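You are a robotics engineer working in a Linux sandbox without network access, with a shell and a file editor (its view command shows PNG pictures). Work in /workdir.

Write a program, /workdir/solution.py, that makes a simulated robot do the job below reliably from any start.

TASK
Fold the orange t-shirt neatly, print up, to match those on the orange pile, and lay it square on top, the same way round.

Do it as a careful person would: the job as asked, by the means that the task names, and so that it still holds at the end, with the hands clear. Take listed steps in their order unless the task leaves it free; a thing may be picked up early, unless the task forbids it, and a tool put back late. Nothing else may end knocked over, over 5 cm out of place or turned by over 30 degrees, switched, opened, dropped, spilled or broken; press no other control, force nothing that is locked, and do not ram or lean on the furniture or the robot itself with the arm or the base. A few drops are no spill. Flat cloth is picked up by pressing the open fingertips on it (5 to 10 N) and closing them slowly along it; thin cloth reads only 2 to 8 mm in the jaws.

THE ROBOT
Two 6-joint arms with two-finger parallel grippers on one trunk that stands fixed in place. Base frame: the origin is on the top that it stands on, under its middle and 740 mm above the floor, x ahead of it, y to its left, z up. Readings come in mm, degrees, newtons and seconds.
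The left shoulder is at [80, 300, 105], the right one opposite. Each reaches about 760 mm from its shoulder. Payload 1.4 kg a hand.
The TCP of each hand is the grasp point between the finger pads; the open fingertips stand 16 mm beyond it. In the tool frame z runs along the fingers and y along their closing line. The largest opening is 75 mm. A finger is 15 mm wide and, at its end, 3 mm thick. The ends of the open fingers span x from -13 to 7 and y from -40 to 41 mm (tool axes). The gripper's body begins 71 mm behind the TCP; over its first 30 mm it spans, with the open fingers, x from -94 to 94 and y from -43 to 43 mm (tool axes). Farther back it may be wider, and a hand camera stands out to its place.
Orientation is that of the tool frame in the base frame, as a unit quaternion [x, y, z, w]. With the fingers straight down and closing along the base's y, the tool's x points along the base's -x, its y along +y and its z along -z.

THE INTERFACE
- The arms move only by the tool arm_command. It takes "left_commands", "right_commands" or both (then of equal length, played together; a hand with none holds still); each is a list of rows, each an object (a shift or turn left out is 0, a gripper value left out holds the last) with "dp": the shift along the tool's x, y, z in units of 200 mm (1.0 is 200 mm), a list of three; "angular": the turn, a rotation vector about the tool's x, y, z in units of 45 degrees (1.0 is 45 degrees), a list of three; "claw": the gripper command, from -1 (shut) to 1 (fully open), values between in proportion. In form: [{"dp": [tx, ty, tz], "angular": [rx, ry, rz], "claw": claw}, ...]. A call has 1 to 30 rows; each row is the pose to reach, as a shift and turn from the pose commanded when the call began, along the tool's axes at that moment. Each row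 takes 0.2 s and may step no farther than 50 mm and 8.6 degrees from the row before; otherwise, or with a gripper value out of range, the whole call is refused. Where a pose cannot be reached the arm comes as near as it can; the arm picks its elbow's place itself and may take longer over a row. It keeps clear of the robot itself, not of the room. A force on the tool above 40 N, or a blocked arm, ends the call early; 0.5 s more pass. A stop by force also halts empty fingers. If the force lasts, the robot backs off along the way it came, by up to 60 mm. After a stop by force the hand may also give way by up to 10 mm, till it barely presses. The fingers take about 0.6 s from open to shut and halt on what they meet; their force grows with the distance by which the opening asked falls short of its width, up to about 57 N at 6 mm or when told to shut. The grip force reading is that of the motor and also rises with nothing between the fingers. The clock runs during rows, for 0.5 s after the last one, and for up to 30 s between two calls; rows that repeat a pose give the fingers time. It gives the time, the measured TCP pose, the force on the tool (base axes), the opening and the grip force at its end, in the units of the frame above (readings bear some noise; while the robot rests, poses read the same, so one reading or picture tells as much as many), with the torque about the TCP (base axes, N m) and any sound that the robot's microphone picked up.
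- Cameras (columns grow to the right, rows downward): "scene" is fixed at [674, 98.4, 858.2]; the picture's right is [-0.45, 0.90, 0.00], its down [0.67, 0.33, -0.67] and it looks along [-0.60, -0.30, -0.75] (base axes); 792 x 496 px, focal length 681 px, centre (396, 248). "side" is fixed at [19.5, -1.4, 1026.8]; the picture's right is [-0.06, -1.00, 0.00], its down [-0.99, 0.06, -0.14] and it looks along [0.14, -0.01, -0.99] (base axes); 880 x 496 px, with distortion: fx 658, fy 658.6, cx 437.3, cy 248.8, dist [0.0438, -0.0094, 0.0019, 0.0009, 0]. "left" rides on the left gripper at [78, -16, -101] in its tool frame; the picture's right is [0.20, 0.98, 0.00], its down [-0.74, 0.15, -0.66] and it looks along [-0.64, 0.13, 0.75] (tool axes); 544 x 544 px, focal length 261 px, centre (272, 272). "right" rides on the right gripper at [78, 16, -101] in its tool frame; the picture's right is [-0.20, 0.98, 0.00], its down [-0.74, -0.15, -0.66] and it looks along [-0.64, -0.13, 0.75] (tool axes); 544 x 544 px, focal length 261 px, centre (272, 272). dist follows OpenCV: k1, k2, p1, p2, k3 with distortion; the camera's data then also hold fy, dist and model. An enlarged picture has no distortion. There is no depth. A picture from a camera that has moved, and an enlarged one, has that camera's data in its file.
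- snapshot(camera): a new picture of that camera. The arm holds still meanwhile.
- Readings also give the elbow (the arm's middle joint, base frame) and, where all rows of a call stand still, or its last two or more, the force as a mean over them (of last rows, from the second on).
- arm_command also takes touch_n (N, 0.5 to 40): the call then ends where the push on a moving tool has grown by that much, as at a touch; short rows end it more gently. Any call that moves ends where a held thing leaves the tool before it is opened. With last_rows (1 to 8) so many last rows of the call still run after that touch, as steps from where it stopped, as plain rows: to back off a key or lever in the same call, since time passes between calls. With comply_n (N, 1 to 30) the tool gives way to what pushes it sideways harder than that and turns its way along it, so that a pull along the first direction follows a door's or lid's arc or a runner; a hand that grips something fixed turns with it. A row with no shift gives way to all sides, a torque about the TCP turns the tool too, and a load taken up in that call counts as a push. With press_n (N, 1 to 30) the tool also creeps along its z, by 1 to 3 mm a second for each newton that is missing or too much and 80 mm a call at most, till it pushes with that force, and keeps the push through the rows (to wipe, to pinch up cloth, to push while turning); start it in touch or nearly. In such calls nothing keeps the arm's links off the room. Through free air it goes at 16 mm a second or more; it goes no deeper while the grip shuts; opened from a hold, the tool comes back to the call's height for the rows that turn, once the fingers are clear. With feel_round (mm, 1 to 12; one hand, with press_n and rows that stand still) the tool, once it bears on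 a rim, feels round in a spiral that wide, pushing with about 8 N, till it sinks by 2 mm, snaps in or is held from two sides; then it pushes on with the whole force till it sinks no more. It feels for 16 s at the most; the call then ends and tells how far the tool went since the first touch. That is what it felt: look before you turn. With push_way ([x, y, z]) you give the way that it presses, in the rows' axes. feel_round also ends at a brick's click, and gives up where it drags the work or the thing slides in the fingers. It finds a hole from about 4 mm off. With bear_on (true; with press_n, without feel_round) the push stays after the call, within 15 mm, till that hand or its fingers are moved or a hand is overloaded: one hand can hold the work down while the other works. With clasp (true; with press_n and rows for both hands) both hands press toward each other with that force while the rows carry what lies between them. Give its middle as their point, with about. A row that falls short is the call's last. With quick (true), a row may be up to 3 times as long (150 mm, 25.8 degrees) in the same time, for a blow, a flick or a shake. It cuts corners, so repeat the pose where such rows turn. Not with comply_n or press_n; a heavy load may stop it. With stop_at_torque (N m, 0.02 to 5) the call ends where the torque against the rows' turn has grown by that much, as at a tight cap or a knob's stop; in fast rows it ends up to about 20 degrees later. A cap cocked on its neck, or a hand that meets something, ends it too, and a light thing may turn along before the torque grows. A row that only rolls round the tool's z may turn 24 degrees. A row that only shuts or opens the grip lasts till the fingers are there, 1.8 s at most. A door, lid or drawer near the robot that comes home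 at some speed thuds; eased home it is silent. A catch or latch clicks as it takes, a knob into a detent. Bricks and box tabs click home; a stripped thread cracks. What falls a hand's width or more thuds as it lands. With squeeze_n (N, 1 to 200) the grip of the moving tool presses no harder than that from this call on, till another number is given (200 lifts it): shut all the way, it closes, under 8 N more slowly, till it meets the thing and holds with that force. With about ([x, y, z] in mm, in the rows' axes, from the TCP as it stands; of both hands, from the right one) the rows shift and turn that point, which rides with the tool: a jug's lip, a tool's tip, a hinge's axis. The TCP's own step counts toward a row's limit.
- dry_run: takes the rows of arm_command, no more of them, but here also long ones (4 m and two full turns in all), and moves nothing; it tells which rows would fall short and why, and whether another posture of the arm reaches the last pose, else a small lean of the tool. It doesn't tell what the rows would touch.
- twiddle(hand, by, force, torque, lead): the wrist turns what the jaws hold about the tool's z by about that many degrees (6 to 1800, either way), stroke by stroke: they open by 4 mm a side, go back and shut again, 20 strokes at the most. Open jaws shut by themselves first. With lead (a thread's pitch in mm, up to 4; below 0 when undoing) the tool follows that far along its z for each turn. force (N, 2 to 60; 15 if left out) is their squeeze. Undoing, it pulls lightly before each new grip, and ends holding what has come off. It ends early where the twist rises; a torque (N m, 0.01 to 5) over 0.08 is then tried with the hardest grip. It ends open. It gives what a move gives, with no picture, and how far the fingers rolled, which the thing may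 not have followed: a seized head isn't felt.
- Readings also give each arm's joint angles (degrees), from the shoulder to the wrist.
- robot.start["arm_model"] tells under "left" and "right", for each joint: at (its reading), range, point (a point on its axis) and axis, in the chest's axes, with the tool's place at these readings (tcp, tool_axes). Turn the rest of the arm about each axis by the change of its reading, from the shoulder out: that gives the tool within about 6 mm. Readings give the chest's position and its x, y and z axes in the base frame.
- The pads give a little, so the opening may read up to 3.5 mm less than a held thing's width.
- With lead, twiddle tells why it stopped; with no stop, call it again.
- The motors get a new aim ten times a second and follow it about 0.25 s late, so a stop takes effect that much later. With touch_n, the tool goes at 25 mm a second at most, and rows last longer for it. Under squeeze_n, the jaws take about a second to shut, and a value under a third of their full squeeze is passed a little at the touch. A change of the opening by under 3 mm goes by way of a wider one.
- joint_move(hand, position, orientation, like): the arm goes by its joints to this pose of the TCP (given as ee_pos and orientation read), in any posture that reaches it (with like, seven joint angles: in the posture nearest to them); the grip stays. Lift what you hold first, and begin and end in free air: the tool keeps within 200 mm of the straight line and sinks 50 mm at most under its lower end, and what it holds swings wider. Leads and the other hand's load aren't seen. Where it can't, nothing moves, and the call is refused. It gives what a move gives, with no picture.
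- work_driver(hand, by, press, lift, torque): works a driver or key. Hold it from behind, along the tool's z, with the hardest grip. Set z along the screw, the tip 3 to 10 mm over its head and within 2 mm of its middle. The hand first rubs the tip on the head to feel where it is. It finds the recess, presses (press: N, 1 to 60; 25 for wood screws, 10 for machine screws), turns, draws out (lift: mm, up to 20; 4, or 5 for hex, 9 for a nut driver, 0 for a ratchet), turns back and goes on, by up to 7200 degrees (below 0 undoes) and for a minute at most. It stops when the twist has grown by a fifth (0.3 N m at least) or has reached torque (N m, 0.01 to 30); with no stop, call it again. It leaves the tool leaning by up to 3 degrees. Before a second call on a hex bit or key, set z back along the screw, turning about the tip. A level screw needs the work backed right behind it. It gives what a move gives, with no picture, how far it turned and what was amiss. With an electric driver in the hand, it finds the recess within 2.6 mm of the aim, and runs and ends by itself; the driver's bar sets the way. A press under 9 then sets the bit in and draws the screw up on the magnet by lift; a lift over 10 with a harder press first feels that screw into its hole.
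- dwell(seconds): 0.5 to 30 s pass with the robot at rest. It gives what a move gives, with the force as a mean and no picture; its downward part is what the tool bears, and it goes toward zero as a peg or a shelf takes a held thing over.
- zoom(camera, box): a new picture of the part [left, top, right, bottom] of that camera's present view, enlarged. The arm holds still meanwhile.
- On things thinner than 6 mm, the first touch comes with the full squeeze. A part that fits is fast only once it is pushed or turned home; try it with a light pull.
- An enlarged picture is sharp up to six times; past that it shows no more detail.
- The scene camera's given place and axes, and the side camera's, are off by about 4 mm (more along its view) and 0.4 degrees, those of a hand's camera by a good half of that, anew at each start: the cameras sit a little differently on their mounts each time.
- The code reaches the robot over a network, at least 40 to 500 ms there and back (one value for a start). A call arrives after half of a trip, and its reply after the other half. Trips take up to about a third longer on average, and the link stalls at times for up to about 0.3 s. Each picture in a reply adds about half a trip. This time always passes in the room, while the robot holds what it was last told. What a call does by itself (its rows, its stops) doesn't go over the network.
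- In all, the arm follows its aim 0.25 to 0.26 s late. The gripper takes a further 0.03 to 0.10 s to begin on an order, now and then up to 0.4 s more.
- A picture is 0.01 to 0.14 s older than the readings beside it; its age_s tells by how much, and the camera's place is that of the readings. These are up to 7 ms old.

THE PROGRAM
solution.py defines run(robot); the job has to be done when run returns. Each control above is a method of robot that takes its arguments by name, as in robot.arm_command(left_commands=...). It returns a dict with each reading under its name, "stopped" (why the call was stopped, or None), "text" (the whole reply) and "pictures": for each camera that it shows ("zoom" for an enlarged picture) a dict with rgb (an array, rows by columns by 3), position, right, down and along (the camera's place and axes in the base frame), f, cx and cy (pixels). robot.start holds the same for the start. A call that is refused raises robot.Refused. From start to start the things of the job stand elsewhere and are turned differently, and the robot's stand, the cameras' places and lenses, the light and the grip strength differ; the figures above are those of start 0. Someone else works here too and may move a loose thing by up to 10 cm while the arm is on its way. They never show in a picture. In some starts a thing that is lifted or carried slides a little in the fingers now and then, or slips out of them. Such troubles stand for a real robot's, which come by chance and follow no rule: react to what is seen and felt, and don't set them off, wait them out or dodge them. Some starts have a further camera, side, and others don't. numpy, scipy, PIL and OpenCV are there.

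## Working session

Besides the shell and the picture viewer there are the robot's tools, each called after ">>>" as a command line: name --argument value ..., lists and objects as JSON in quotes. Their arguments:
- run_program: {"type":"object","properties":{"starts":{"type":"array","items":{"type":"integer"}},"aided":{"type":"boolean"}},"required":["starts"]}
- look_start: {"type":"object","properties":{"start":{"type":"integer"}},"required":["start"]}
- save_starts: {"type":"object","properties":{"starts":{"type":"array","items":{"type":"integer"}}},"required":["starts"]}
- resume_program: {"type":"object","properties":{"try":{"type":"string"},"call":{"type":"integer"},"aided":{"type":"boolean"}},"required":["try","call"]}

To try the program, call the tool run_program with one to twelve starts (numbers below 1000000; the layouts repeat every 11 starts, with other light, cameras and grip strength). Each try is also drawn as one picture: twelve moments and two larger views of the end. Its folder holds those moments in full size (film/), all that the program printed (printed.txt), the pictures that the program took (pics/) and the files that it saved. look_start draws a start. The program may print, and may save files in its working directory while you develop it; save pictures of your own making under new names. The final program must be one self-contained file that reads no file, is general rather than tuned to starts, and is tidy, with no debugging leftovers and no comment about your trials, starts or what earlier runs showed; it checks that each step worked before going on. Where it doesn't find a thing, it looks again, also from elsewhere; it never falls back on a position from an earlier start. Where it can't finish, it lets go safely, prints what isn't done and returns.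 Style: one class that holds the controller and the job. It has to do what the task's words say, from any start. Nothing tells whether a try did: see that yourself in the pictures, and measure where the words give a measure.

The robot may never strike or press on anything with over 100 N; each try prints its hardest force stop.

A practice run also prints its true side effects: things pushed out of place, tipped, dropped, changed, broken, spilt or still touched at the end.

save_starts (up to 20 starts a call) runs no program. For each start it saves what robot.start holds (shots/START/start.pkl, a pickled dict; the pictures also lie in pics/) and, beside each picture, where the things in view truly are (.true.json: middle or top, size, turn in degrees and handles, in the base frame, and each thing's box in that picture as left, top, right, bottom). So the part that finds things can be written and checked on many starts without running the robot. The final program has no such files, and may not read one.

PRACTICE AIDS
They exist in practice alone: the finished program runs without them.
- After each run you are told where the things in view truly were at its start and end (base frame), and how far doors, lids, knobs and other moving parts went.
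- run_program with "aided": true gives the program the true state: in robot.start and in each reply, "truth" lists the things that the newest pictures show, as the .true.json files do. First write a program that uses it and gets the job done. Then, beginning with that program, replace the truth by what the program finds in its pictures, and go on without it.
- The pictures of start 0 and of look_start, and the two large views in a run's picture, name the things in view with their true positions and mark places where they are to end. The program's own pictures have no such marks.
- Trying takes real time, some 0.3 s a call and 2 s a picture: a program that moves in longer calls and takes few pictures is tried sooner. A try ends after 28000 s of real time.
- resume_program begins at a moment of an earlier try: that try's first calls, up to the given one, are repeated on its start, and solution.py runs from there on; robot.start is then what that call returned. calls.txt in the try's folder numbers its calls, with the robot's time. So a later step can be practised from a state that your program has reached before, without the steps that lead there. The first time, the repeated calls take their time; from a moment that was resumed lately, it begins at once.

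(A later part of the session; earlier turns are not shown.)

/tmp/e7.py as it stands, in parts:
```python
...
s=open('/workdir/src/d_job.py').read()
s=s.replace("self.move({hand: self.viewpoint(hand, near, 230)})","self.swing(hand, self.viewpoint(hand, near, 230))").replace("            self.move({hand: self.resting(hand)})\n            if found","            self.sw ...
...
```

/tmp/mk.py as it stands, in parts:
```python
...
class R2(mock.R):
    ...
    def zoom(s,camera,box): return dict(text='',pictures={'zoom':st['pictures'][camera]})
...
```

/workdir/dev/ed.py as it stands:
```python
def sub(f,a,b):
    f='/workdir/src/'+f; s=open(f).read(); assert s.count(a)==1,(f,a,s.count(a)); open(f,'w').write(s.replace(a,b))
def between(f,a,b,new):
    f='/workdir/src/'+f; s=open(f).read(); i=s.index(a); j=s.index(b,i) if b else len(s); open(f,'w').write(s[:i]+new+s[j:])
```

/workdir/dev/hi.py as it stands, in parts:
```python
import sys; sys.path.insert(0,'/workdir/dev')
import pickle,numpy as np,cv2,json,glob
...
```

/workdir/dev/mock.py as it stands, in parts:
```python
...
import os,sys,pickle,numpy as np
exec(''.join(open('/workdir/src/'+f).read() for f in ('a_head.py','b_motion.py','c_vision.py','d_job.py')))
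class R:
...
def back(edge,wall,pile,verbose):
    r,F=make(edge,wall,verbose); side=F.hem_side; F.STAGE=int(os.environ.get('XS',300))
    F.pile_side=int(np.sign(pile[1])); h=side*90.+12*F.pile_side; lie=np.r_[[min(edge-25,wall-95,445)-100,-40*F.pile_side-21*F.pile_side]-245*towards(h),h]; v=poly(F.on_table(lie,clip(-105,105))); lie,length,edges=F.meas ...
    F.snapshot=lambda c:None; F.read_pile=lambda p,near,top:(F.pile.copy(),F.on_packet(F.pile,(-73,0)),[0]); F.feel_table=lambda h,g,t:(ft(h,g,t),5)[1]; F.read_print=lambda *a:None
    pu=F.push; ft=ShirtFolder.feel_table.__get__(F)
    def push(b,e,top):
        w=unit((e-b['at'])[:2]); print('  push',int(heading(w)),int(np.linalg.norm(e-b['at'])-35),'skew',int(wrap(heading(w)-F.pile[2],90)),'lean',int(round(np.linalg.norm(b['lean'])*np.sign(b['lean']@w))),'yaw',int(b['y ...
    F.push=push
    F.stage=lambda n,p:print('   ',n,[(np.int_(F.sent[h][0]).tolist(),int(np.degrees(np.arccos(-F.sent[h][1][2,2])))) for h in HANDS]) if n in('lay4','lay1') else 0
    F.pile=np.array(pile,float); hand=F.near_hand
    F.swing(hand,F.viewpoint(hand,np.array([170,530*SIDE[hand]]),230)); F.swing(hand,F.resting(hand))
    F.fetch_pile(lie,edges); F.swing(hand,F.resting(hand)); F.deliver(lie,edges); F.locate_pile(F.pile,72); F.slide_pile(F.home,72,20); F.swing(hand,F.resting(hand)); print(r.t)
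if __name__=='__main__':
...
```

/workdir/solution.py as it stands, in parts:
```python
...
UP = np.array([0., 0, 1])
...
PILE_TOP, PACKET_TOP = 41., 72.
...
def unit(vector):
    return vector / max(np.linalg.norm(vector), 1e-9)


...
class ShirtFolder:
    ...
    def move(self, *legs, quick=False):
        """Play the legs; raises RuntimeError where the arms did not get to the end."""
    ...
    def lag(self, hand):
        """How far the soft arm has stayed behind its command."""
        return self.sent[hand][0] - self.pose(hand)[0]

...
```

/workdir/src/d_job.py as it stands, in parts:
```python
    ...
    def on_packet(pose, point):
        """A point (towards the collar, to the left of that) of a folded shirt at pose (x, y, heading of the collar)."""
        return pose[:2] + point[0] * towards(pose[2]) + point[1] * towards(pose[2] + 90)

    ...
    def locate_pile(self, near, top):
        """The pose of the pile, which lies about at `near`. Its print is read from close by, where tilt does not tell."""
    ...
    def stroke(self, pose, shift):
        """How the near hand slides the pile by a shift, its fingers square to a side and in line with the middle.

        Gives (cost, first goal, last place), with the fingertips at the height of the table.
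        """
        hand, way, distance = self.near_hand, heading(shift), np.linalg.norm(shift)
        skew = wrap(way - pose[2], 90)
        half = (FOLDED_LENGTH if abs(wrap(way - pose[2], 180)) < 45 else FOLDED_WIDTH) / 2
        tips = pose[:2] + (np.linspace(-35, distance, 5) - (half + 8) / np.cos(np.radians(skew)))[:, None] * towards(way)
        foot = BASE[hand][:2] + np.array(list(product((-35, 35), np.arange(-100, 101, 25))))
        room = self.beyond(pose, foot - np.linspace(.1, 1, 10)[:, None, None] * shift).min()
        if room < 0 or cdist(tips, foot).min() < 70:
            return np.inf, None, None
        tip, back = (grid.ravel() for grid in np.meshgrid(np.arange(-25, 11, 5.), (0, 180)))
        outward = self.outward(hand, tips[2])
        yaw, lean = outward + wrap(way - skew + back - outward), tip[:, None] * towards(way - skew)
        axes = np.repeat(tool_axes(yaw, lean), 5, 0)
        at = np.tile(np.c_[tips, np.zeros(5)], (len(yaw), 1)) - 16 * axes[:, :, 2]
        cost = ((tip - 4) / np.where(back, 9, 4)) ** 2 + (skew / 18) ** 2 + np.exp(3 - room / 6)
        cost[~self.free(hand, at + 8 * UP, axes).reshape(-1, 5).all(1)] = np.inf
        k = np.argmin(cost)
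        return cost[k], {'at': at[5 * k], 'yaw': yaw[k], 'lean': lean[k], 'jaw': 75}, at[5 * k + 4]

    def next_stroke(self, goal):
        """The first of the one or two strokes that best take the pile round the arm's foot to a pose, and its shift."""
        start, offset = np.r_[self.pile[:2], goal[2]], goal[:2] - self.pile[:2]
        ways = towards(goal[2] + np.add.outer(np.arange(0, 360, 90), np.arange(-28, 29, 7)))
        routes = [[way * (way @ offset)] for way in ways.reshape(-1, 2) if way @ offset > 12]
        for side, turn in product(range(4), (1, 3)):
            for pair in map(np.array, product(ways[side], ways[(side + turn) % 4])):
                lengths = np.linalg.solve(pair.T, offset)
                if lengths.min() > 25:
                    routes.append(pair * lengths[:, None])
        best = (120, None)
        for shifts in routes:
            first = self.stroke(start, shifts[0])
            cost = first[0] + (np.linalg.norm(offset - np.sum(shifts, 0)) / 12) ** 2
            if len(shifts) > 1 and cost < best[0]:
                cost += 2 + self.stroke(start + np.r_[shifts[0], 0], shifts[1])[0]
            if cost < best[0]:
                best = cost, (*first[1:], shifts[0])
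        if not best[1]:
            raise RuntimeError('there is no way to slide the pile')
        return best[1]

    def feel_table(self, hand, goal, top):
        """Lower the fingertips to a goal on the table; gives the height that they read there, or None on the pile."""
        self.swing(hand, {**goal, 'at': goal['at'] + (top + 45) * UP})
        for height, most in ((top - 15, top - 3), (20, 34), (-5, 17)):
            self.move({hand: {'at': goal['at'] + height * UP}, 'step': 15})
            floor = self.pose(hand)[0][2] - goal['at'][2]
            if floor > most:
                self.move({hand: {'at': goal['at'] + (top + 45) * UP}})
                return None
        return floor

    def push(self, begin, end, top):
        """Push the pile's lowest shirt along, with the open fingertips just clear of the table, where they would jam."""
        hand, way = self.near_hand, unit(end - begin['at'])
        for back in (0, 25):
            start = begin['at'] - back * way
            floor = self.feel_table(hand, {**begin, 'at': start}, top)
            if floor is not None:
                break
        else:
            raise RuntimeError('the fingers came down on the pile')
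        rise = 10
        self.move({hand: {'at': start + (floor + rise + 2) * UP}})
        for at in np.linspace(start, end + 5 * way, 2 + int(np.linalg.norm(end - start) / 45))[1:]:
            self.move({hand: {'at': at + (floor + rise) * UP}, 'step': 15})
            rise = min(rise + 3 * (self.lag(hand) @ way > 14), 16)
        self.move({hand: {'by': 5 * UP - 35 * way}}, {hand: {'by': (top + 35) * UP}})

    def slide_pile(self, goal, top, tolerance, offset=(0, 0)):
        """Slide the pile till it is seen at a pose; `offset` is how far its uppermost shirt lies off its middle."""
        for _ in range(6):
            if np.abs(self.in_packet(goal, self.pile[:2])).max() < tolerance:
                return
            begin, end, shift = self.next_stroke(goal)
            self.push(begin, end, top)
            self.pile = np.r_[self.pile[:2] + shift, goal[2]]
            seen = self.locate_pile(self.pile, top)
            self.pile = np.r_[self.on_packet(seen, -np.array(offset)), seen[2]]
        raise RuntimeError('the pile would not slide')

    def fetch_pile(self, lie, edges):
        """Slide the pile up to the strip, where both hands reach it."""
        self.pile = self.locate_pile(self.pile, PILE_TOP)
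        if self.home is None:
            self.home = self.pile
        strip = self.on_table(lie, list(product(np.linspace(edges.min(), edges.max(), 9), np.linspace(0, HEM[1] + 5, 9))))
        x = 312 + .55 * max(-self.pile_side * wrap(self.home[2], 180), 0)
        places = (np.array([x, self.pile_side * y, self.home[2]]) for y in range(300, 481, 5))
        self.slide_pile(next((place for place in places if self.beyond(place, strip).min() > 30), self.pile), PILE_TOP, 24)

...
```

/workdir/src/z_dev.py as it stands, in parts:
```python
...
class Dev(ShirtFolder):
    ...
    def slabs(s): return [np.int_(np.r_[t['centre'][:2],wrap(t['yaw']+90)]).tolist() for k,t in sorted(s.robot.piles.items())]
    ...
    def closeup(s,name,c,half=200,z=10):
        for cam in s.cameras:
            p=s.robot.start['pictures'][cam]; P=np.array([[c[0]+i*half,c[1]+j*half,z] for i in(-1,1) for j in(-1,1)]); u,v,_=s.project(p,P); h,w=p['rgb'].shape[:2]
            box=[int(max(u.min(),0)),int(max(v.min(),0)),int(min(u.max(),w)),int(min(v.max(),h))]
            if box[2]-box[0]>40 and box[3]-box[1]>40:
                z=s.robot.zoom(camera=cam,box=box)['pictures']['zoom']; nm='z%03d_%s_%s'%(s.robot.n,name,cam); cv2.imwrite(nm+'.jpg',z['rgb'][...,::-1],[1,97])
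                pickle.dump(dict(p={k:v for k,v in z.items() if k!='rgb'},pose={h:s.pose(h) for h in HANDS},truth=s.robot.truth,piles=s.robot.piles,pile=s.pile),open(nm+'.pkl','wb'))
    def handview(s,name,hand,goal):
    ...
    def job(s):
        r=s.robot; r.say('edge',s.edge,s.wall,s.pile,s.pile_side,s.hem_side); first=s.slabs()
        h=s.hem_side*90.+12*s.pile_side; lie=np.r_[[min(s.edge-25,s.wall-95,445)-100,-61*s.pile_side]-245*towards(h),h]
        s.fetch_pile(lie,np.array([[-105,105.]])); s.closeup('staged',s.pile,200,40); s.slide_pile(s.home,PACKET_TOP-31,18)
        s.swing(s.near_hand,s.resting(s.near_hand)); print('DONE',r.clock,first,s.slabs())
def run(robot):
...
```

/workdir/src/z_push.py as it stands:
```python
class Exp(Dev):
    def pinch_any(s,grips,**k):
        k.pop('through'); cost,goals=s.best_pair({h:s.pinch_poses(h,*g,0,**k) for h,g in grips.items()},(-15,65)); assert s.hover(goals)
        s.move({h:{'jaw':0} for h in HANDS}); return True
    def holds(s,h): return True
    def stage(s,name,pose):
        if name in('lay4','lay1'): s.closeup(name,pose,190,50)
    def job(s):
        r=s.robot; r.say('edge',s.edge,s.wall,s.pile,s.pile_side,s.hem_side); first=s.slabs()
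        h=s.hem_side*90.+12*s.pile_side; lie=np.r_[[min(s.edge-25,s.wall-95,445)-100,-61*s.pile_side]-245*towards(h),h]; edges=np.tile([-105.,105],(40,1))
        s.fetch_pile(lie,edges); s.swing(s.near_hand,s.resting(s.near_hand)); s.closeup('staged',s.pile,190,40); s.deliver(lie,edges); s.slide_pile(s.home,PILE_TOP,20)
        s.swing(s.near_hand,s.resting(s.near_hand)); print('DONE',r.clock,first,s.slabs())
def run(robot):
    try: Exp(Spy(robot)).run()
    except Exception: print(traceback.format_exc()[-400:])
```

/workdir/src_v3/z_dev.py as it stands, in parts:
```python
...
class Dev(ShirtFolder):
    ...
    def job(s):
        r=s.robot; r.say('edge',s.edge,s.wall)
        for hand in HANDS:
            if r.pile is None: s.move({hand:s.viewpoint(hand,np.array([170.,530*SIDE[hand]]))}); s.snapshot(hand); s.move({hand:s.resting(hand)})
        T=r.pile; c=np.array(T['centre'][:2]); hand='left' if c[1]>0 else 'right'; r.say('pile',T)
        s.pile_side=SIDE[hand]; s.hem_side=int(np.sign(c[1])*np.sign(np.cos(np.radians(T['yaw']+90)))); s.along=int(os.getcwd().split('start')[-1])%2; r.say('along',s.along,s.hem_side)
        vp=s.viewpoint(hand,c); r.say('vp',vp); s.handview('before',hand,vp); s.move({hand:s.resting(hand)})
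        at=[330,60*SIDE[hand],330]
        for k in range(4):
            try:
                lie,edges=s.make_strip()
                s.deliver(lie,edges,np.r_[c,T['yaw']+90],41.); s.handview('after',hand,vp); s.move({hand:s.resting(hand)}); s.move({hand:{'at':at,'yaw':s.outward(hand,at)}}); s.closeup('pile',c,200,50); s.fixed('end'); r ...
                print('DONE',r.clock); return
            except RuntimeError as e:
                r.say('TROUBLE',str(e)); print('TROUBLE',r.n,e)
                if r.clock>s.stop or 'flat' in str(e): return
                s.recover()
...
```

>>> run_program --starts '[11,12,13,14,15,16,17,18,19,20,21]' --aided true

```text
start 11: the program ran to its end; ended at 88 s after 55 calls; force stops 0; side effects: club pile was pushed out of place; picture: runs/016_start11/film.png
truly, at the start (base frame, mm): orange t-shirt middle [146.0, 12.0, 30.0], its own corners (two of the hem, then the upper outer ends) [[224.0, -6.0, 2.0], [156.0, 41.0, 4.0], [154.0, 98.0, 1.0], [205.0, -75.0, 1.0]], the middle of its top edge [46.0, 32.0, 9.0], 18% lying open; folded orange t-shirt middle [205.0, 520.0, 31.0], turned 90.0 degrees; folded orange t-shirt middle [196.0, 516.0, 10.0], turned 88.0 degrees
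truly, at the end (base frame, mm): orange t-shirt middle [146.0, 12.0, 30.0], its own corners (two of the hem, then the upper outer ends) [[224.0, -6.0, 2.0], [156.0, 41.0, 4.0], [154.0, 98.0, 1.0], [205.0, -75.0, 1.0]], the middle of its top edge [46.0, 32.0, 9.0], 18% lying open; folded orange t-shirt middle [311.0, 338.0, 31.0], turned 97.0 degrees; folded orange t-shirt middle [305.0, 342.0, 10.0], turned 95.0 degrees
 in(-1,1)]); u,v,_=s.project(p,P); h,w=p['rgb'].shape[:2]
                                                                                                                     ~~~~~~~~~^^^^^
  File "solution.py", line 434, in project
    ray = points - np.asarray(picture['position'])
          ~~~~~~~^~~~~~~~~~~~~~~~~~~~~~~~~~~~~~~~~
TypeError: unsupported operand type(s) for -: 'dict' and 'float'

start 12: the program ran to its end; ended at 67 s after 43 calls; force stops 0; side effects: club pile was pushed out of place; picture: runs/016_start12/film.png
truly, at the start (base frame, mm): orange t-shirt middle [162.0, -102.0, 30.0], its own corners (two of the hem, then the upper outer ends) [[82.0, -91.0, 2.0], [154.0, -132.0, 4.0], [160.0, -189.0, 1.0], [96.0, -20.0, 1.0]], the middle of its top edge [263.0, -115.0, 9.0], 18% lying open; folded orange t-shirt middle [112.0, -540.0, 10.0], turned -63.0 degrees; folded orange t-shirt middle [106.0, -549.0, 31.0], turned -60.0 degrees
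truly, at the end (base frame, mm): orange t-shirt middle [162.0, -102.0, 30.0], its own corners (two of the hem, then the upper outer ends) [[82.0, -91.0, 2.0], [154.0, -132.0, 4.0], [160.0, -189.0, 1.0], [96.0, -20.0, 1.0]], the middle of its top edge [263.0, -115.0, 9.0], 18% lying open; folded orange t-shirt middle [325.0, -383.0, 31.0], turned -53.0 degrees; folded orange t-shirt middle [310.0, -396.0, 10.0], turned -57.0 degrees
 in(-1,1)]); u,v,_=s.project(p,P); h,w=p['rgb'].shape[:2]
                                                                                                                     ~~~~~~~~~^^^^^
  File "solution.py", line 434, in project
    ray = points - np.asarray(picture['position'])
          ~~~~~~~^~~~~~~~~~~~~~~~~~~~~~~~~~~~~~~~~
TypeError: unsupported operand type(s) for -: 'dict' and 'float'

start 13: the program ran to its end; ended at 87 s after 60 calls; force stops 0; side effects: club pile was pushed out of place; picture: runs/016_start13/film.png
truly, at the start (base frame, mm): orange t-shirt middle [183.0, -132.0, 30.0], its own corners (two of the hem, then the upper outer ends) [[120.0, -82.0, 2.0], [161.0, -153.0, 4.0], [137.0, -205.0, 1.0], [168.0, -28.0, 1.0]], the middle of its top edge [264.0, -194.0, 9.0], 18% lying open; folded orange t-shirt middle [134.0, -554.0, 10.0], turned -89.0 degrees; folded orange t-shirt middle [123.0, -561.0, 31.0], turned -87.0 degrees
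truly, at the end (base frame, mm): orange t-shirt middle [183.0, -132.0, 30.0], its own corners (two of the hem, then the upper outer ends) [[120.0, -82.0, 2.0], [161.0, -153.0, 4.0], [137.0, -205.0, 1.0], [168.0, -28.0, 1.0]], the middle of its top edge [264.0, -194.0, 9.0], 18% lying open; folded orange t-shirt middle [295.0, -333.0, 31.0], turned -82.0 degrees; folded orange t-shirt middle [299.0, -338.0, 10.0], turned -85.0 degrees
 in(-1,1)]); u,v,_=s.project(p,P); h,w=p['rgb'].shape[:2]
                                                                                                                     ~~~~~~~~~^^^^^
  File "solution.py", line 434, in project
    ray = points - np.asarray(picture['position'])
          ~~~~~~~^~~~~~~~~~~~~~~~~~~~~~~~~~~~~~~~~
TypeError: unsupported operand type(s) for -: 'dict' and 'float'

start 14: the program ran to its end; ended at 148 s after 90 calls; force stops 0; side effects: club pile was pushed out of place; picture: runs/016_start14/film.png
truly, at the start (base frame, mm): orange t-shirt middle [195.0, -38.0, 30.0], its own corners (two of the hem, then the upper outer ends) [[123.0, -3.0, 2.0], [179.0, -64.0, 4.0], [167.0, -120.0, 1.0], [158.0, 60.0, 1.0]], the middle of its top edge [288.0, -81.0, 9.0], 17% lying open; folded orange t-shirt middle [202.0, -584.0, 10.0], turned -105.0 degrees; folded orange t-shirt middle [192.0, -582.0, 31.0], turned -103.0 degrees
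truly, at the end (base frame, mm): orange t-shirt middle [196.0, -46.0, 25.0], its own corners (two of the hem, then the upper outer ends) [[123.0, -4.0, 2.0], [175.0, -75.0, 3.0], [172.0, -138.0, 1.0], [160.0, 59.0, 1.0]], the middle of its top edge [292.0, -86.0, 11.0], 19% lying open; folded orange t-shirt middle [271.0, -324.0, 31.0], turned -102.0 degrees; folded orange t-shirt middle [271.0, -331.0, 10.0], turned -102.0 degrees
ne 1066, in fetch_pile
    self.slide_pile(next((place for place in places if self.beyond(place, strip).min() > 30), self.pile), PILE_TOP, 24)
    ~~~~~~~~~~~~~~~^^^^^^^^^^^^^^^^^^^^^^^^^^^^^^^^^^^^^^^^^^^^^^^^^^^^^^^^^^^^^^^^^^^^^^^^^^^^^^^^^^^^^^^^^^^^^^^^^^^^
  File "solution.py", line 1056, in slide_pile
    raise RuntimeError('the pile would not slide')
RuntimeError: the pile would not slide

start 15: the program ran to its end; ended at 44 s after 29 calls; force stops 0; side effects: club pile was pushed out of place; picture: runs/016_start15/film.png
truly, at the start (base frame, mm): orange t-shirt middle [198.0, 67.0, 30.0], its own corners (two of the hem, then the upper outer ends) [[278.0, 77.0, 2.0], [198.0, 98.0, 4.0], [178.0, 151.0, 1.0], [282.0, 4.0, 1.0]], the middle of its top edge [97.0, 53.0, 9.0], 17% lying open; folded orange t-shirt middle [271.0, 509.0, 31.0], turned 92.0 degrees; folded orange t-shirt middle [263.0, 504.0, 10.0], turned 89.0 degrees; flash card pack middle [319.0, -685.0, 9.0], turned 97.0 degrees
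truly, at the end (base frame, mm): orange t-shirt middle [198.0, 67.0, 30.0], its own corners (two of the hem, then the upper outer ends) [[278.0, 77.0, 2.0], [198.0, 98.0, 4.0], [178.0, 151.0, 1.0], [282.0, 4.0, 1.0]], the middle of its top edge [97.0, 53.0, 9.0], 17% lying open; folded orange t-shirt middle [318.0, 343.0, 31.0], turned 95.0 degrees; folded orange t-shirt middle [301.0, 346.0, 10.0], turned 96.0 degrees
 in(-1,1)]); u,v,_=s.project(p,P); h,w=p['rgb'].shape[:2]
                                                                                                                     ~~~~~~~~~^^^^^
  File "solution.py", line 434, in project
    ray = points - np.asarray(picture['position'])
          ~~~~~~~^~~~~~~~~~~~~~~~~~~~~~~~~~~~~~~~~
TypeError: unsupported operand type(s) for -: 'dict' and 'float'

start 16: the program ran to its end; ended at 78 s after 43 calls; force stops 0; side effects: club pile was pushed out of place; picture: runs/016_start16/film.png
truly, at the start (base frame, mm): orange t-shirt middle [221.0, -67.0, 30.0], its own corners (two of the hem, then the upper outer ends) [[142.0, -79.0, 2.0], [222.0, -98.0, 4.0], [244.0, -150.0, 1.0], [135.0, -7.0, 1.0]], the middle of its top edge [322.0, -50.0, 9.0], 18% lying open; folded orange t-shirt middle [193.0, -545.0, 10.0], turned -62.0 degrees; folded orange t-shirt middle [187.0, -554.0, 31.0], turned -59.0 degrees
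truly, at the end (base frame, mm): orange t-shirt middle [221.0, -67.0, 30.0], its own corners (two of the hem, then the upper outer ends) [[142.0, -79.0, 2.0], [222.0, -98.0, 4.0], [244.0, -150.0, 1.0], [135.0, -7.0, 1.0]], the middle of its top edge [322.0, -50.0, 9.0], 18% lying open; folded orange t-shirt middle [328.0, -385.0, 31.0], turned -55.0 degrees; folded orange t-shirt middle [331.0, -392.0, 10.0], turned -58.0 degrees
 in(-1,1)]); u,v,_=s.project(p,P); h,w=p['rgb'].shape[:2]
                                                                                                                     ~~~~~~~~~^^^^^
  File "solution.py", line 434, in project
    ray = points - np.asarray(picture['position'])
          ~~~~~~~^~~~~~~~~~~~~~~~~~~~~~~~~~~~~~~~~
TypeError: unsupported operand type(s) for -: 'dict' and 'float'

start 17: the program ran to its end; ended at 80 s after 46 calls; force stops 0; side effects: club pile was pushed out of place; picture: runs/016_start17/film.png
truly, at the start (base frame, mm): orange t-shirt middle [213.0, -55.0, 30.0], its own corners (two of the hem, then the upper outer ends) [[132.0, -50.0, 2.0], [207.0, -85.0, 4.0], [218.0, -141.0, 1.0], [141.0, 22.0, 1.0]], the middle of its top edge [315.0, -59.0, 9.0], 18% lying open; folded orange t-shirt middle [217.0, -523.0, 10.0], turned -77.0 degrees; folded orange t-shirt middle [207.0, -536.0, 31.0], turned -74.0 degrees
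truly, at the end (base frame, mm): orange t-shirt middle [213.0, -55.0, 30.0], its own corners (two of the hem, then the upper outer ends) [[132.0, -50.0, 2.0], [207.0, -85.0, 4.0], [218.0, -141.0, 1.0], [141.0, 22.0, 1.0]], the middle of its top edge [315.0, -59.0, 9.0], 18% lying open; folded orange t-shirt middle [326.0, -362.0, 31.0], turned -68.0 degrees
 in(-1,1)]); u,v,_=s.project(p,P); h,w=p['rgb'].shape[:2]
                                                                                                                     ~~~~~~~~~^^^^^
  File "solution.py", line 434, in project
    ray = points - np.asarray(picture['position'])
          ~~~~~~~^~~~~~~~~~~~~~~~~~~~~~~~~~~~~~~~~
TypeError: unsupported operand type(s) for -: 'dict' and 'float'

start 18: the program ran to its end; ended at 49 s after 30 calls; force stops 0; side effects: club pile was pushed out of place; club pile was pushed out of place; picture: runs/016_start18/film.png
truly, at the start (base frame, mm): orange t-shirt middle [207.0, -116.0, 30.0], its own corners (two of the hem, then the upper outer ends) [[134.0, -82.0, 2.0], [191.0, -142.0, 4.0], [180.0, -198.0, 1.0], [169.0, -19.0, 1.0]], the middle of its top edge [301.0, -158.0, 9.0], 18% lying open; folded orange t-shirt middle [248.0, -518.0, 10.0], turned -93.0 degrees; folded orange t-shirt middle [240.0, -520.0, 31.0], turned -91.0 degrees
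truly, at the end (base frame, mm): orange t-shirt middle [207.0, -116.0, 30.0], its own corners (two of the hem, then the upper outer ends) [[134.0, -82.0, 2.0], [191.0, -142.0, 4.0], [180.0, -198.0, 1.0], [169.0, -19.0, 1.0]], the middle of its top edge [301.0, -158.0, 9.0], 18% lying open; folded orange t-shirt middle [303.0, -324.0, 31.0], turned -83.0 degrees; folded orange t-shirt middle [299.0, -366.0, 10.0], turned -85.0 degrees
 in(-1,1)]); u,v,_=s.project(p,P); h,w=p['rgb'].shape[:2]
                                                                                                                     ~~~~~~~~~^^^^^
  File "solution.py", line 434, in project
    ray = points - np.asarray(picture['position'])
          ~~~~~~~^~~~~~~~~~~~~~~~~~~~~~~~~~~~~~~~~
TypeError: unsupported operand type(s) for -: 'dict' and 'float'

start 19: the program ran to its end; ended at 67 s after 43 calls; force stops 0; side effects: club pile was pushed out of place; picture: runs/016_start19/film.png
truly, at the start (base frame, mm): orange t-shirt middle [135.0, -49.0, 30.0], its own corners (two of the hem, then the upper outer ends) [[72.0, 1.0, 2.0], [113.0, -70.0, 4.0], [89.0, -122.0, 1.0], [120.0, 55.0, 1.0]], the middle of its top edge [216.0, -111.0, 9.0], 18% lying open; folded orange t-shirt middle [186.0, -492.0, 10.0], turned -76.0 degrees; folded orange t-shirt middle [176.0, -505.0, 31.0], turned -73.0 degrees
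truly, at the end (base frame, mm): orange t-shirt middle [135.0, -49.0, 30.0], its own corners (two of the hem, then the upper outer ends) [[72.0, 1.0, 2.0], [113.0, -70.0, 4.0], [89.0, -122.0, 1.0], [120.0, 55.0, 1.0]], the middle of its top edge [216.0, -111.0, 9.0], 18% lying open; folded orange t-shirt middle [327.0, -375.0, 31.0], turned -67.0 degrees; folded orange t-shirt middle [330.0, -380.0, 10.0], turned -70.0 degrees
 in(-1,1)]); u,v,_=s.project(p,P); h,w=p['rgb'].shape[:2]
                                                                                                                     ~~~~~~~~~^^^^^
  File "solution.py", line 434, in project
    ray = points - np.asarray(picture['position'])
          ~~~~~~~^~~~~~~~~~~~~~~~~~~~~~~~~~~~~~~~~
TypeError: unsupported operand type(s) for -: 'dict' and 'float'

start 20: the program ran to its end; ended at 64 s after 45 calls; force stops 0; side effects: club pile was pushed out of place; picture: runs/016_start20/film.png
truly, at the start (base frame, mm): orange t-shirt middle [231.0, -126.0, 30.0], its own corners (two of the hem, then the upper outer ends) [[152.0, -138.0, 2.0], [232.0, -157.0, 4.0], [254.0, -209.0, 1.0], [145.0, -66.0, 1.0]], the middle of its top edge [332.0, -109.0, 9.0], 18% lying open; folded orange t-shirt middle [121.0, -565.0, 10.0], turned -113.0 degrees; folded orange t-shirt middle [111.0, -567.0, 31.0], turned -110.0 degrees
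truly, at the end (base frame, mm): orange t-shirt middle [231.0, -126.0, 30.0], its own corners (two of the hem, then the upper outer ends) [[152.0, -138.0, 2.0], [232.0, -157.0, 4.0], [254.0, -209.0, 1.0], [145.0, -66.0, 1.0]], the middle of its top edge [332.0, -109.0, 9.0], 18% lying open; folded orange t-shirt middle [301.0, -350.0, 31.0], turned -107.0 degrees; folded orange t-shirt middle [299.0, -358.0, 10.0], turned -109.0 degrees
 in(-1,1)]); u,v,_=s.project(p,P); h,w=p['rgb'].shape[:2]
                                                                                                                     ~~~~~~~~~^^^^^
  File "solution.py", line 434, in project
    ray = points - np.asarray(picture['position'])
          ~~~~~~~^~~~~~~~~~~~~~~~~~~~~~~~~~~~~~~~~
TypeError: unsupported operand type(s) for -: 'dict' and 'float'

start 21: the program ran to its end; ended at 47 s after 31 calls; force stops 0; side effects: club pile was pushed out of place; picture: runs/016_start21/film.png
truly, at the start (base frame, mm): orange t-shirt middle [189.0, -148.0, 30.0], its own corners (two of the hem, then the upper outer ends) [[115.0, -117.0, 2.0], [174.0, -175.0, 4.0], [165.0, -232.0, 1.0], [147.0, -52.0, 1.0]], the middle of its top edge [284.0, -187.0, 9.0], 18% lying open; folded orange t-shirt middle [186.0, -527.0, 10.0], turned -62.0 degrees; folded orange t-shirt middle [180.0, -536.0, 31.0], turned -60.0 degrees
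truly, at the end (base frame, mm): orange t-shirt middle [189.0, -148.0, 30.0], its own corners (two of the hem, then the upper outer ends) [[115.0, -117.0, 2.0], [174.0, -175.0, 4.0], [165.0, -232.0, 1.0], [147.0, -52.0, 1.0]], the middle of its top edge [284.0, -187.0, 9.0], 18% lying open; folded orange t-shirt middle [338.0, -379.0, 31.0], turned -49.0 degrees; folded orange t-shirt middle [319.0, -388.0, 10.0], turned -47.0 degrees
 in(-1,1)]); u,v,_=s.project(p,P); h,w=p['rgb'].shape[:2]
                                                                                                                     ~~~~~~~~~^^^^^
  File "solution.py", line 434, in project
    ray = points - np.asarray(picture['position'])
          ~~~~~~~^~~~~~~~~~~~~~~~~~~~~~~~~~~~~~~~~
TypeError: unsupported operand type(s) for -: 'dict' and 'float'
```

```bash
cd /workdir; for s in 11 12 13 14 15 16 17 18 19 20 21; do echo == $s; grep -v "^#" runs/016_start$s/log.txt | grep -v "   read\|route"| cut -c1-140; done; grep "push/\|feel" runs/016_start18/log.txt | cut -c1-100
```

```text
== 11
edge 448.0 inf [193.3, 516.9, 182.7] 1 -1
   located [201.6, 511.2, 182.0] slabs [[196, 516, 178], [205, 520, -180]]
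   push -4 144 skew -7 lean 5 from [201.6, 511.2, 182.0]
   floor 8.9
   located [350.3, 493.9, 180.0] slabs [[335, 508, 175], [353, 505, 177]]
   push -101 158 skew -11 lean -5 from [350.3, 493.9, 180.0]
   floor 6.2
   located [344.0, 331.9, 186.7] slabs [[327, 345, -176], [347, 342, -175]]
   push 175 32 skew -11 lean -5 from [344.0, 331.9, 186.7]
   floor 2.4
   located [307.8, 329.0, 189.0] slabs [[305, 342, -175], [311, 338, -173]]
== 12
edge 556.0 556.0 [114.1, -534.4, 31.0] -1 -1
   located [101.2, -532.5, 32.5] slabs [[112, -540, 27], [106, -549, 30]]
   push 18 276 skew -13 lean 5 from [101.2, -532.5, 32.5]
   floor 8.2
   located [336.8, -429.0, 37.9] slabs [[327, -438, 31], [345, -438, 36]]
   push 108 53 skew -19 lean 5 from [336.8, -429.0, 37.9]
   floor 7.2
   located [315.8, -373.7, 40.4] slabs [[310, -396, 33], [325, -383, 37]]
== 13
edge 600.0 600.0 [138.3, -544.0, 2.0] -1 -1
   located [130.5, -546.6, 3.3] slabs [[134, -554, 1], [123, -561, 3]]
   push 3 170 skew 0 lean 5 from [130.5, -546.6, 3.3]
   floor 3.9
   located [289.0, -526.5, 8.7] slabs [[294, -533, 4], [289, -541, 8]]
   push 86 192 skew -12 lean 0 from [289.0, -526.5, 8.7]
   floor None
   floor 8.3
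   located [289.0, -337.9, 8.0] slabs [[297, -350, 6], [293, -345, 8]]
   push 65 13 skew -32 lean 5 from [289.0, -337.9, 8.0]
   floor 1.4
   located [290.9, -326.1, 7.7] slabs [[299, -338, 5], [295, -333, 8]]
== 14
edge 602.0 602.0 [193.9, -594.4, -14.4] -1 -1
   located [196.3, -586.2, -13.7] slabs [[202, -584, -15], [192, -582, -13]]
   push 69 289 skew -7 lean 0 from [196.3, -586.2, -13.7]
   floor 9.2
   located [260.5, -295.3, -6.3] slabs [[263, -321, -6], [260, -306, -4]]
   push -75 36 skew 20 lean 5 from [260.5, -295.3, -6.3]
   floor 4.4
   located [261.9, -311.7, -9.6] slabs [[263, -329, -8], [261, -322, -7]]
   push 55 21 skew -25 lean 5 from [261.9, -311.7, -9.6]
   floor 4.3
   located [270.7, -278.5, -8.1] slabs [[272, -300, -7], [272, -291, -6]]
   push -75 50 skew 22 lean 5 from [270.7, -278.5, -8.1]
   floor 8.8
   located [272.5, -304.3, -13.0] slabs [[271, -322, -11], [272, -316, -11]]
   push -75 24 skew 27 lean 5 from [272.5, -304.3, -13.0]
   floor 3.0
   located [272.4, -309.7, -12.8] slabs [[271, -328, -11], [271, -322, -12]]
   push -75 19 skew 27 lean 5 from [272.4, -309.7, -12.8]
   floor 3.1
   located [272.4, -313.8, -14.0] slabs [[271, -331, -12], [271, -324, -12]]
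== 15
edge 502.0 inf [258.4, 506.4, -178.8] 1 -1
   located [268.3, 497.0, -176.4] slabs [[263, 504, 179], [271, 509, -178]]
   push -72 167 skew 14 lean 5 from [268.3, 497.0, -176.4]
   floor 4.6
   located [314.5, 332.3, -171.4] slabs [[301, 346, -174], [318, 343, -175]]
== 16
edge 602.0 602.0 [192.0, -540.5, 30.3] -1 -1
   located [187.1, -544.0, 30.0] slabs [[193, -545, 28], [187, -554, 31]]
   push 37 208 skew 7 lean 5 from [187.1, -544.0, 30.0]
   floor 8.5
   located [347.5, -431.1, 33.7] slabs [[352, -437, 31], [353, -439, 34]]
   push 113 59 skew -10 lean 0 from [347.5, -431.1, 33.7]
   floor 8.1
   located [322.1, -377.9, 34.5] slabs [[331, -392, 32], [328, -385, 35]]
== 17
edge 602.0 602.0 [191.6, -553.2, 17.4] -1 -1
   located [188.1, -540.7, 18.4] slabs [[217, -523, 13], [207, -536, 16]]
   push 25 171 skew 7 lean 5 from [188.1, -540.7, 18.4]
   floor 5.8
   located [339.5, -474.5, 25.6] slabs [[354, -466, 20], [351, -473, 22]]
   push 101 110 skew -14 lean 0 from [339.5, -474.5, 25.6]
   floor None
   floor 6.5
   located [318.1, -363.0, 24.2] slabs [[331, -366, 20], [326, -362, 22]]
== 18
edge 602.0 602.0 [217.5, -547.5, -1.8] -1 -1
   located [228.4, -538.7, -1.5] slabs [[248, -518, -3], [240, -520, -1]]
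   push 67 229 skew -21 lean 5 from [228.4, -538.7, -1.5]
   floor 5.8
   located [306.4, -326.5, 5.9] slabs [[299, -366, 5], [303, -324, 7]]
== 19
edge 610.0 610.0 [163.7, -502.7, 20.1] -1 -1
   located [158.6, -502.7, 21.0] slabs [[186, -492, 14], [176, -505, 17]]
   push 14 192 skew -7 lean 5 from [158.6, -502.7, 21.0]
   floor 5.7
   located [329.5, -443.5, 27.5] slabs [[340, -436, 20], [339, -443, 23]]
   push 97 73 skew -20 lean 5 from [329.5, -443.5, 27.5]
   floor 6.7
   located [321.1, -378.9, 24.8] slabs [[330, -380, 20], [327, -375, 23]]
== 20
edge 594.0 594.0 [136.7, -550.0, -19.5] -1 -1
   located [128.0, -554.0, -19.5] slabs [[121, -565, -23], [111, -567, -20]]
   push -19 100 skew 0 lean 5 from [128.0, -554.0, -19.5]
   floor 4.6
   located [216.5, -574.9, -14.6] slabs [[207, -590, -19], [204, -590, -15]]
   push 70 258 skew -4 lean 5 from [216.5, -574.9, -14.6]
   floor 6.3
   located [302.4, -341.4, -16.6] slabs [[299, -358, -19], [301, -350, -17]]
== 21
edge 596.0 596.0 [168.9, -560.3, 29.0] -1 -1
   located [170.8, -549.5, 31.0] slabs [[186, -527, 28], [180, -536, 30]]
   push 44 235 skew 14 lean 5 from [170.8, -549.5, 31.0]
   floor 12.1
   located [336.9, -382.3, 41.9] slabs [[319, -388, 43], [338, -379, 41]]
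#13 feel_table/swing 4 t=24/18 r[166, -688, 104] F[-1, 8, -3] w75.0 
#14 feel_table/feel_table 4 t=26/19 r[167, -686, 52] F[0, 0, 3] w75.0 
#15 feel_table/feel_table 1 t=27/20 r[167, -687, 47] F[0, 0, 3] w75.0 
#16 feel_table/feel_table 2 t=28/20 r[166, -687, 21] F[0, 0, 2] w75.0 
#17 push/push 1 t=29/20 r[167, -688, 29] F[-1, 4, -2] w75.0 
#18 push/push 3 t=31/21 r[181, -645, 26] F[1, -7, 0] w75.0 
#19 push/push 3 t=32/22 r[198, -609, 30] F[1, -7, 1] w75.0 
#20 push/push 3 t=33/24 r[214, -572, 34] F[1, -7, 7] w75.0 
#21 push/push 3 t=35/25 r[234, -533, 35] F[0, -6, 2] w75.0 
#22 push/push 3 t=36/27 r[253, -495, 37] F[0, -5, 6] w75.0 
#23 push/push 3 t=37/29 r[274, -451, 37] F[1, -6, 5] w75.0 
#24 push/push 3 t=39/30 r[263, -478, 103] F[0, 0, -1] w75.0 
```

```bash
cd /workdir; cat > /tmp/e3.py <<'EOF'
import sys; sys.path.insert(0,'/workdir/dev')
from ed import *
sub('d_job.py',"np.arange(-25, 11, 5.), (0, 180)","np.arange(-25, 6, 5.), (0, 180)")
sub('d_job.py',"if way @ offset > 12]","if way @ offset > 15]")
sub('d_job.py','''        """The first of the one or two strokes that best take the pile round the arm's foot to a pose, and its shift."""
''','''        """The shift that begins the best way of one or two strokes round the arm's foot to a pose; None where none helps."""
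''')
between('d_job.py','        best = (120, None)','    def feel_table','''        best = (offset @ offset / 150, None)
        for shifts in routes:
            cost, pose = np.sum((offset - np.sum(shifts, 0)) ** 2) / 150, start
            for shift in shifts:
                if cost < best[0]:
                    cost += 2.5 + self.stroke(pose, shift)[0]
                    pose = pose + np.r_[shift, 0]
            if cost < best[0]:
                best = cost, shifts[0] * (.55 if np.linalg.norm(shifts[0]) > 215 else 1)
        return best[1]

''')
between('d_job.py','    def push(self','    def fetch_pile','''    def push(self, begin, end, top):
        """Push the pile's lowest shirt along, with the open fingertips just clear of the table, where they would jam."""
        hand, way = self.near_hand, unit(end - begin['at'])
        for back in (0, 25):
            start = begin['at'] - back * way
            floor = self.feel_table(hand, {**begin, 'at': start}, top)
            if floor is not None:
                break
        else:
            raise RuntimeError('the fingers came down on the pile')
        height = floor + 8
        self.move({hand: {'at': start + height * UP}})
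        for at in np.linspace(start, end + 8 * way, 2 + int(np.linalg.norm(end - start) / 45))[1:]:
            self.move({hand: {'at': at + height * UP}, 'step': 15})
            jammed = self.lag(hand) @ way > 28
            height += 3 if jammed else .6 * (floor + 5 + at[2] - self.pose(hand)[0][2])
        self.move({hand: {'by': 5 * UP - 35 * way}}, {hand: {'by': (top + 35) * UP}})

    def slide_pile(self, goal, top, offset=(0, 0)):
        """Slide the pile till it is seen at a pose; `offset` is how far its uppermost shirt lies off its middle."""
        for _ in range(6):
            shift = self.next_stroke(goal)
            if shift is None:
                break
            self.push(*self.stroke(np.r_[self.pile[:2], goal[2]], shift)[1:], top)
            self.pile = np.r_[self.pile[:2] + shift, goal[2]]
            seen = self.locate_pile(self.pile, top)
            self.pile = np.r_[self.on_packet(seen, -np.array(offset)), seen[2]]
        return np.linalg.norm(self.pile[:2] - goal[:2])

''')
sub('d_job.py',"self.pile), PILE_TOP, 24)","self.pile), PILE_TOP)")
sub('z_dev.py',"z=s.robot.zoom(camera=cam,box=box)['pictures']['zoom']; nm='z%03d_%s_%s'%(s.robot.n,name,cam); cv2.imwrite(nm+'.jpg',z['rgb']","q=s.robot.zoom(camera=cam,box=box)['pictures']['zoom']; nm='z%03d_%s_%s'%(s.robot.n,name,cam); cv2.imwrite(nm+'.jpg',q['rgb']")
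sub('z_dev.py',"for k,v in z.items()","for k,v in q.items()")
sub('z_push.py',"s.slide_pile(s.home,PILE_TOP,20)","s.slide_pile(s.home,PILE_TOP)")
sub('z_push.py',"print('DONE',r.clock,first,s.slabs())","print('DONE',r.clock)")
EOF
python3 /tmp/e3.py; sed -i 's/F.slide_pile(F.home,72,20)/print("miss",F.slide_pile(F.home,72))/' dev/mock.py; cat src/{a_head,b_motion,c_vision,d_job,z_dev,z_push}.py > solution.py; time timeout 550 python3 dev/mock.py b 2>&1 | cut -c1-200 | grep -v lay4
```

```text
== 0 (450, inf, (205, 520, 180))
  push 7 83 skew 7 lean 5 yaw 180 from [205. 520. 180.]
  push -82 196 skew 7 lean 5 yaw 90 from [288.  530.2 180. ]
    lay1 [([419, 429, 76], 9), ([419, 231, 72], 49)]
  push 97 186 skew 7 lean 5 yaw -90 from [312. 335. 180.]
  push 172 83 skew -7 lean 0 yaw 0 from [289.3 520.  180. ]
miss 10.271740088108464
159.79999999999993
== 1 (550, 550, (106, -549, 30))
  push 30 150 skew 0 lean 5 yaw -150 from [ 106. -549.   30.]
  push 43 131 skew 13 lean 5 yaw -150 from [ 236. -474.   30.]
    lay1 [([189, -345, 71], 57), ([276, -519, 75], 30)]
  push -129 158 skew 20 lean -20 yaw 29 from [ 330.8 -382.4   30. ]
  push -157 131 skew -7 lean 0 yaw 29 from [ 231.  -505.6   30. ]
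miss 8.92830792009698
154.2
== 2 (600, 600, (123, -561, 3))
  push 10 180 skew 7 lean 5 yaw -177 from [ 123. -561.    3.]
  push 86 185 skew -7 lean 0 yaw -87 from [ 300.7 -529.7    3. ]
    lay1 [([200, -249, 74], 38), ([205, -446, 76], 16)]
  push -100 212 skew -13 lean 5 yaw 92 from [ 313.6 -345.     3. ]
  push -177 150 skew 0 lean 0 yaw 3 from [ 273.2 -553.1    3. ]
miss 1.1368683772161603e-13
163.00000000000003
== 3 (600, 600, (192, -582, -13))
  push 63 155 skew -14 lean 5 yaw -103 from [ 192. -582.  -13.]
  push 69 127 skew -7 lean 5 yaw -103 from [ 262.8 -443.1  -13. ]
    lay1 [([218, -199, 74], 35), ([176, -391, 76], 12)]
  push -110 155 skew -7 lean 5 yaw 76 from [ 306.5 -323.   -13. ]
  push -117 128 skew -14 lean 5 yaw 76 from [ 253.3 -469.   -13. ]
miss 3.3636545232356445
159.6
== 4 (497, inf, (271, 509, 182))
  push -81 183 skew 7 lean 5 yaw 91 from [271. 509. 182.]
    lay1 [([404, 426, 76], 9), ([409, 229, 73], 47)]
  push 99 183 skew 7 lean 5 yaw -87 from [299.7 328.  182. ]
miss 1.7053025658242404e-13
115.79999999999997
== 5 (600, 600, (187, -554, 31))
  push 52 123 skew 21 lean 5 yaw -149 from [ 187. -554.   31.]
  push 45 100 skew 14 lean 5 yaw -148 from [ 263.  -456.7   31. ]
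    lay1 [([193, -350, 70], 62), ([283, -522, 75], 24)]
  push -127 123 skew 21 lean -5 yaw 30 from [ 334.4 -385.3   31. ]
  push -135 101 skew 14 lean 5 yaw 30 from [ 258.7 -482.3   31. ]
miss 0.06158893165412306
151.39999999999998
== 6 (600, 600, (207, -536, 16))
  push 22 143 skew 6 lean 5 yaw -164 from [ 207. -536.   16.]
  push 99 116 skew -7 lean 0 yaw -74 from [ 339. -480.   16.]
    lay1 [([191, -296, 72], 48), ([236, -486, 76], 20)]
  push -102 150 skew -28 lean 5 yaw 106 from [ 320.8 -365.    16. ]
  push -164 85 skew 0 lean -5 yaw 16 from [ 289.5 -512.3   16. ]
miss 1.2710574864626038e-13
155.20000000000002
== 7 (600, 600, (240, -520, -1))
  push 68 198 skew -21 lean 5 yaw -91 from [ 240. -520.   -1.]
    lay1 [([205, -232, 74], 37), ([199, -429, 76], 16)]
  push -112 198 skew -21 lean 5 yaw 89 from [ 314.4 -336.    -1. ]
miss 5.684341886080802e-14
112.80000000000001
== 8 (600, 600, (176, -505, 17))
  push 9 166 skew -7 lean 5 yaw -163 from [ 176. -505.   17.]
  push 99 107 skew -7 lean 0 yaw -73 from [ 340.1 -476.1   17. ]
    lay1 [([189, -303, 73], 47), ([239, -492, 76], 19)]
  push -100 98 skew -27 lean 5 yaw 106 from [ 321.4 -370.    17. ]
  push -163 132 skew 0 lean -10 yaw 17 from [ 302.6 -466.3   17. ]
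miss 0.0
154.39999999999995
== 9 (600, 600, (111, -567, -20))
  push -13 112 skew 7 lean 5 yaw -200 from [ 111. -567.  -20.]
  push 70 147 skew 0 lean 0 yaw -110 from [ 220.2 -592.2  -20. ]
  push 70 120 skew 0 lean 5 yaw -110 from [ 270.7 -453.5  -20. ]
    lay1 [([239, -207, 74], 33), ([174, -393, 76], 17)]
  push -117 151 skew -7 lean 5 yaw 70 from [ 312. -340.  -20.]
  push -110 120 skew 0 lean 5 yaw 70 from [ 243.4 -474.5  -20. ]
  push 166 93 skew 6 lean 0 yaw -19 from [ 202.1 -588.   -20. ]
miss 0.0
204.79999999999998
== 10 (600, 600, (180, -536, 30))
  push 43 118 skew 13 lean 5 yaw -150 from [ 180. -536.   30.]
  push 43 96 skew 13 lean 5 yaw -150 from [ 265.1 -453.8   30. ]
    lay1 [([193, -349, 71], 57), ([281, -523, 75], 24)]
  push -136 118 skew 14 lean -10 yaw 30 from [ 334.8 -386.5   30. ]
  push -136 96 skew 13 lean 5 yaw 30 from [ 249.7 -468.7   30. ]
miss 2.842170943040401e-14
148.2
real	0m28.823s
user	0m28.639s
sys	0m0.187s
```

```bash
cd /workdir; cat > /tmp/e4.py <<'EOF'
import sys; sys.path.insert(0,'/workdir/dev')
from ed import *
sub('d_job.py',"best = cost, shifts[0] * (.55 if np.linalg.norm(shifts[0]) > 215 else 1)","best = cost, shifts[0]")
sub('d_job.py',"""            self.push(*self.stroke(np.r_[self.pile[:2], goal[2]], shift)[1:], top)
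            self.pile = np.r_[self.pile[:2] + shift, goal[2]]
""","""            _, begin, end = self.stroke(np.r_[self.pile[:2], goal[2]], shift)
            left = shift * (.45 if np.linalg.norm(shift) > 215 else 0)  # A long way is checked midway.
            self.push(begin, end - np.r_[left, 0], top)
            self.pile = np.r_[self.pile[:2] + shift - left, goal[2]]
""")
EOF
python3 /tmp/e4.py; cat src/{a_head,b_motion,c_vision,d_job,z_dev,z_push}.py > solution.py; python3 -c "import solution"
```

```text
(no output)
```

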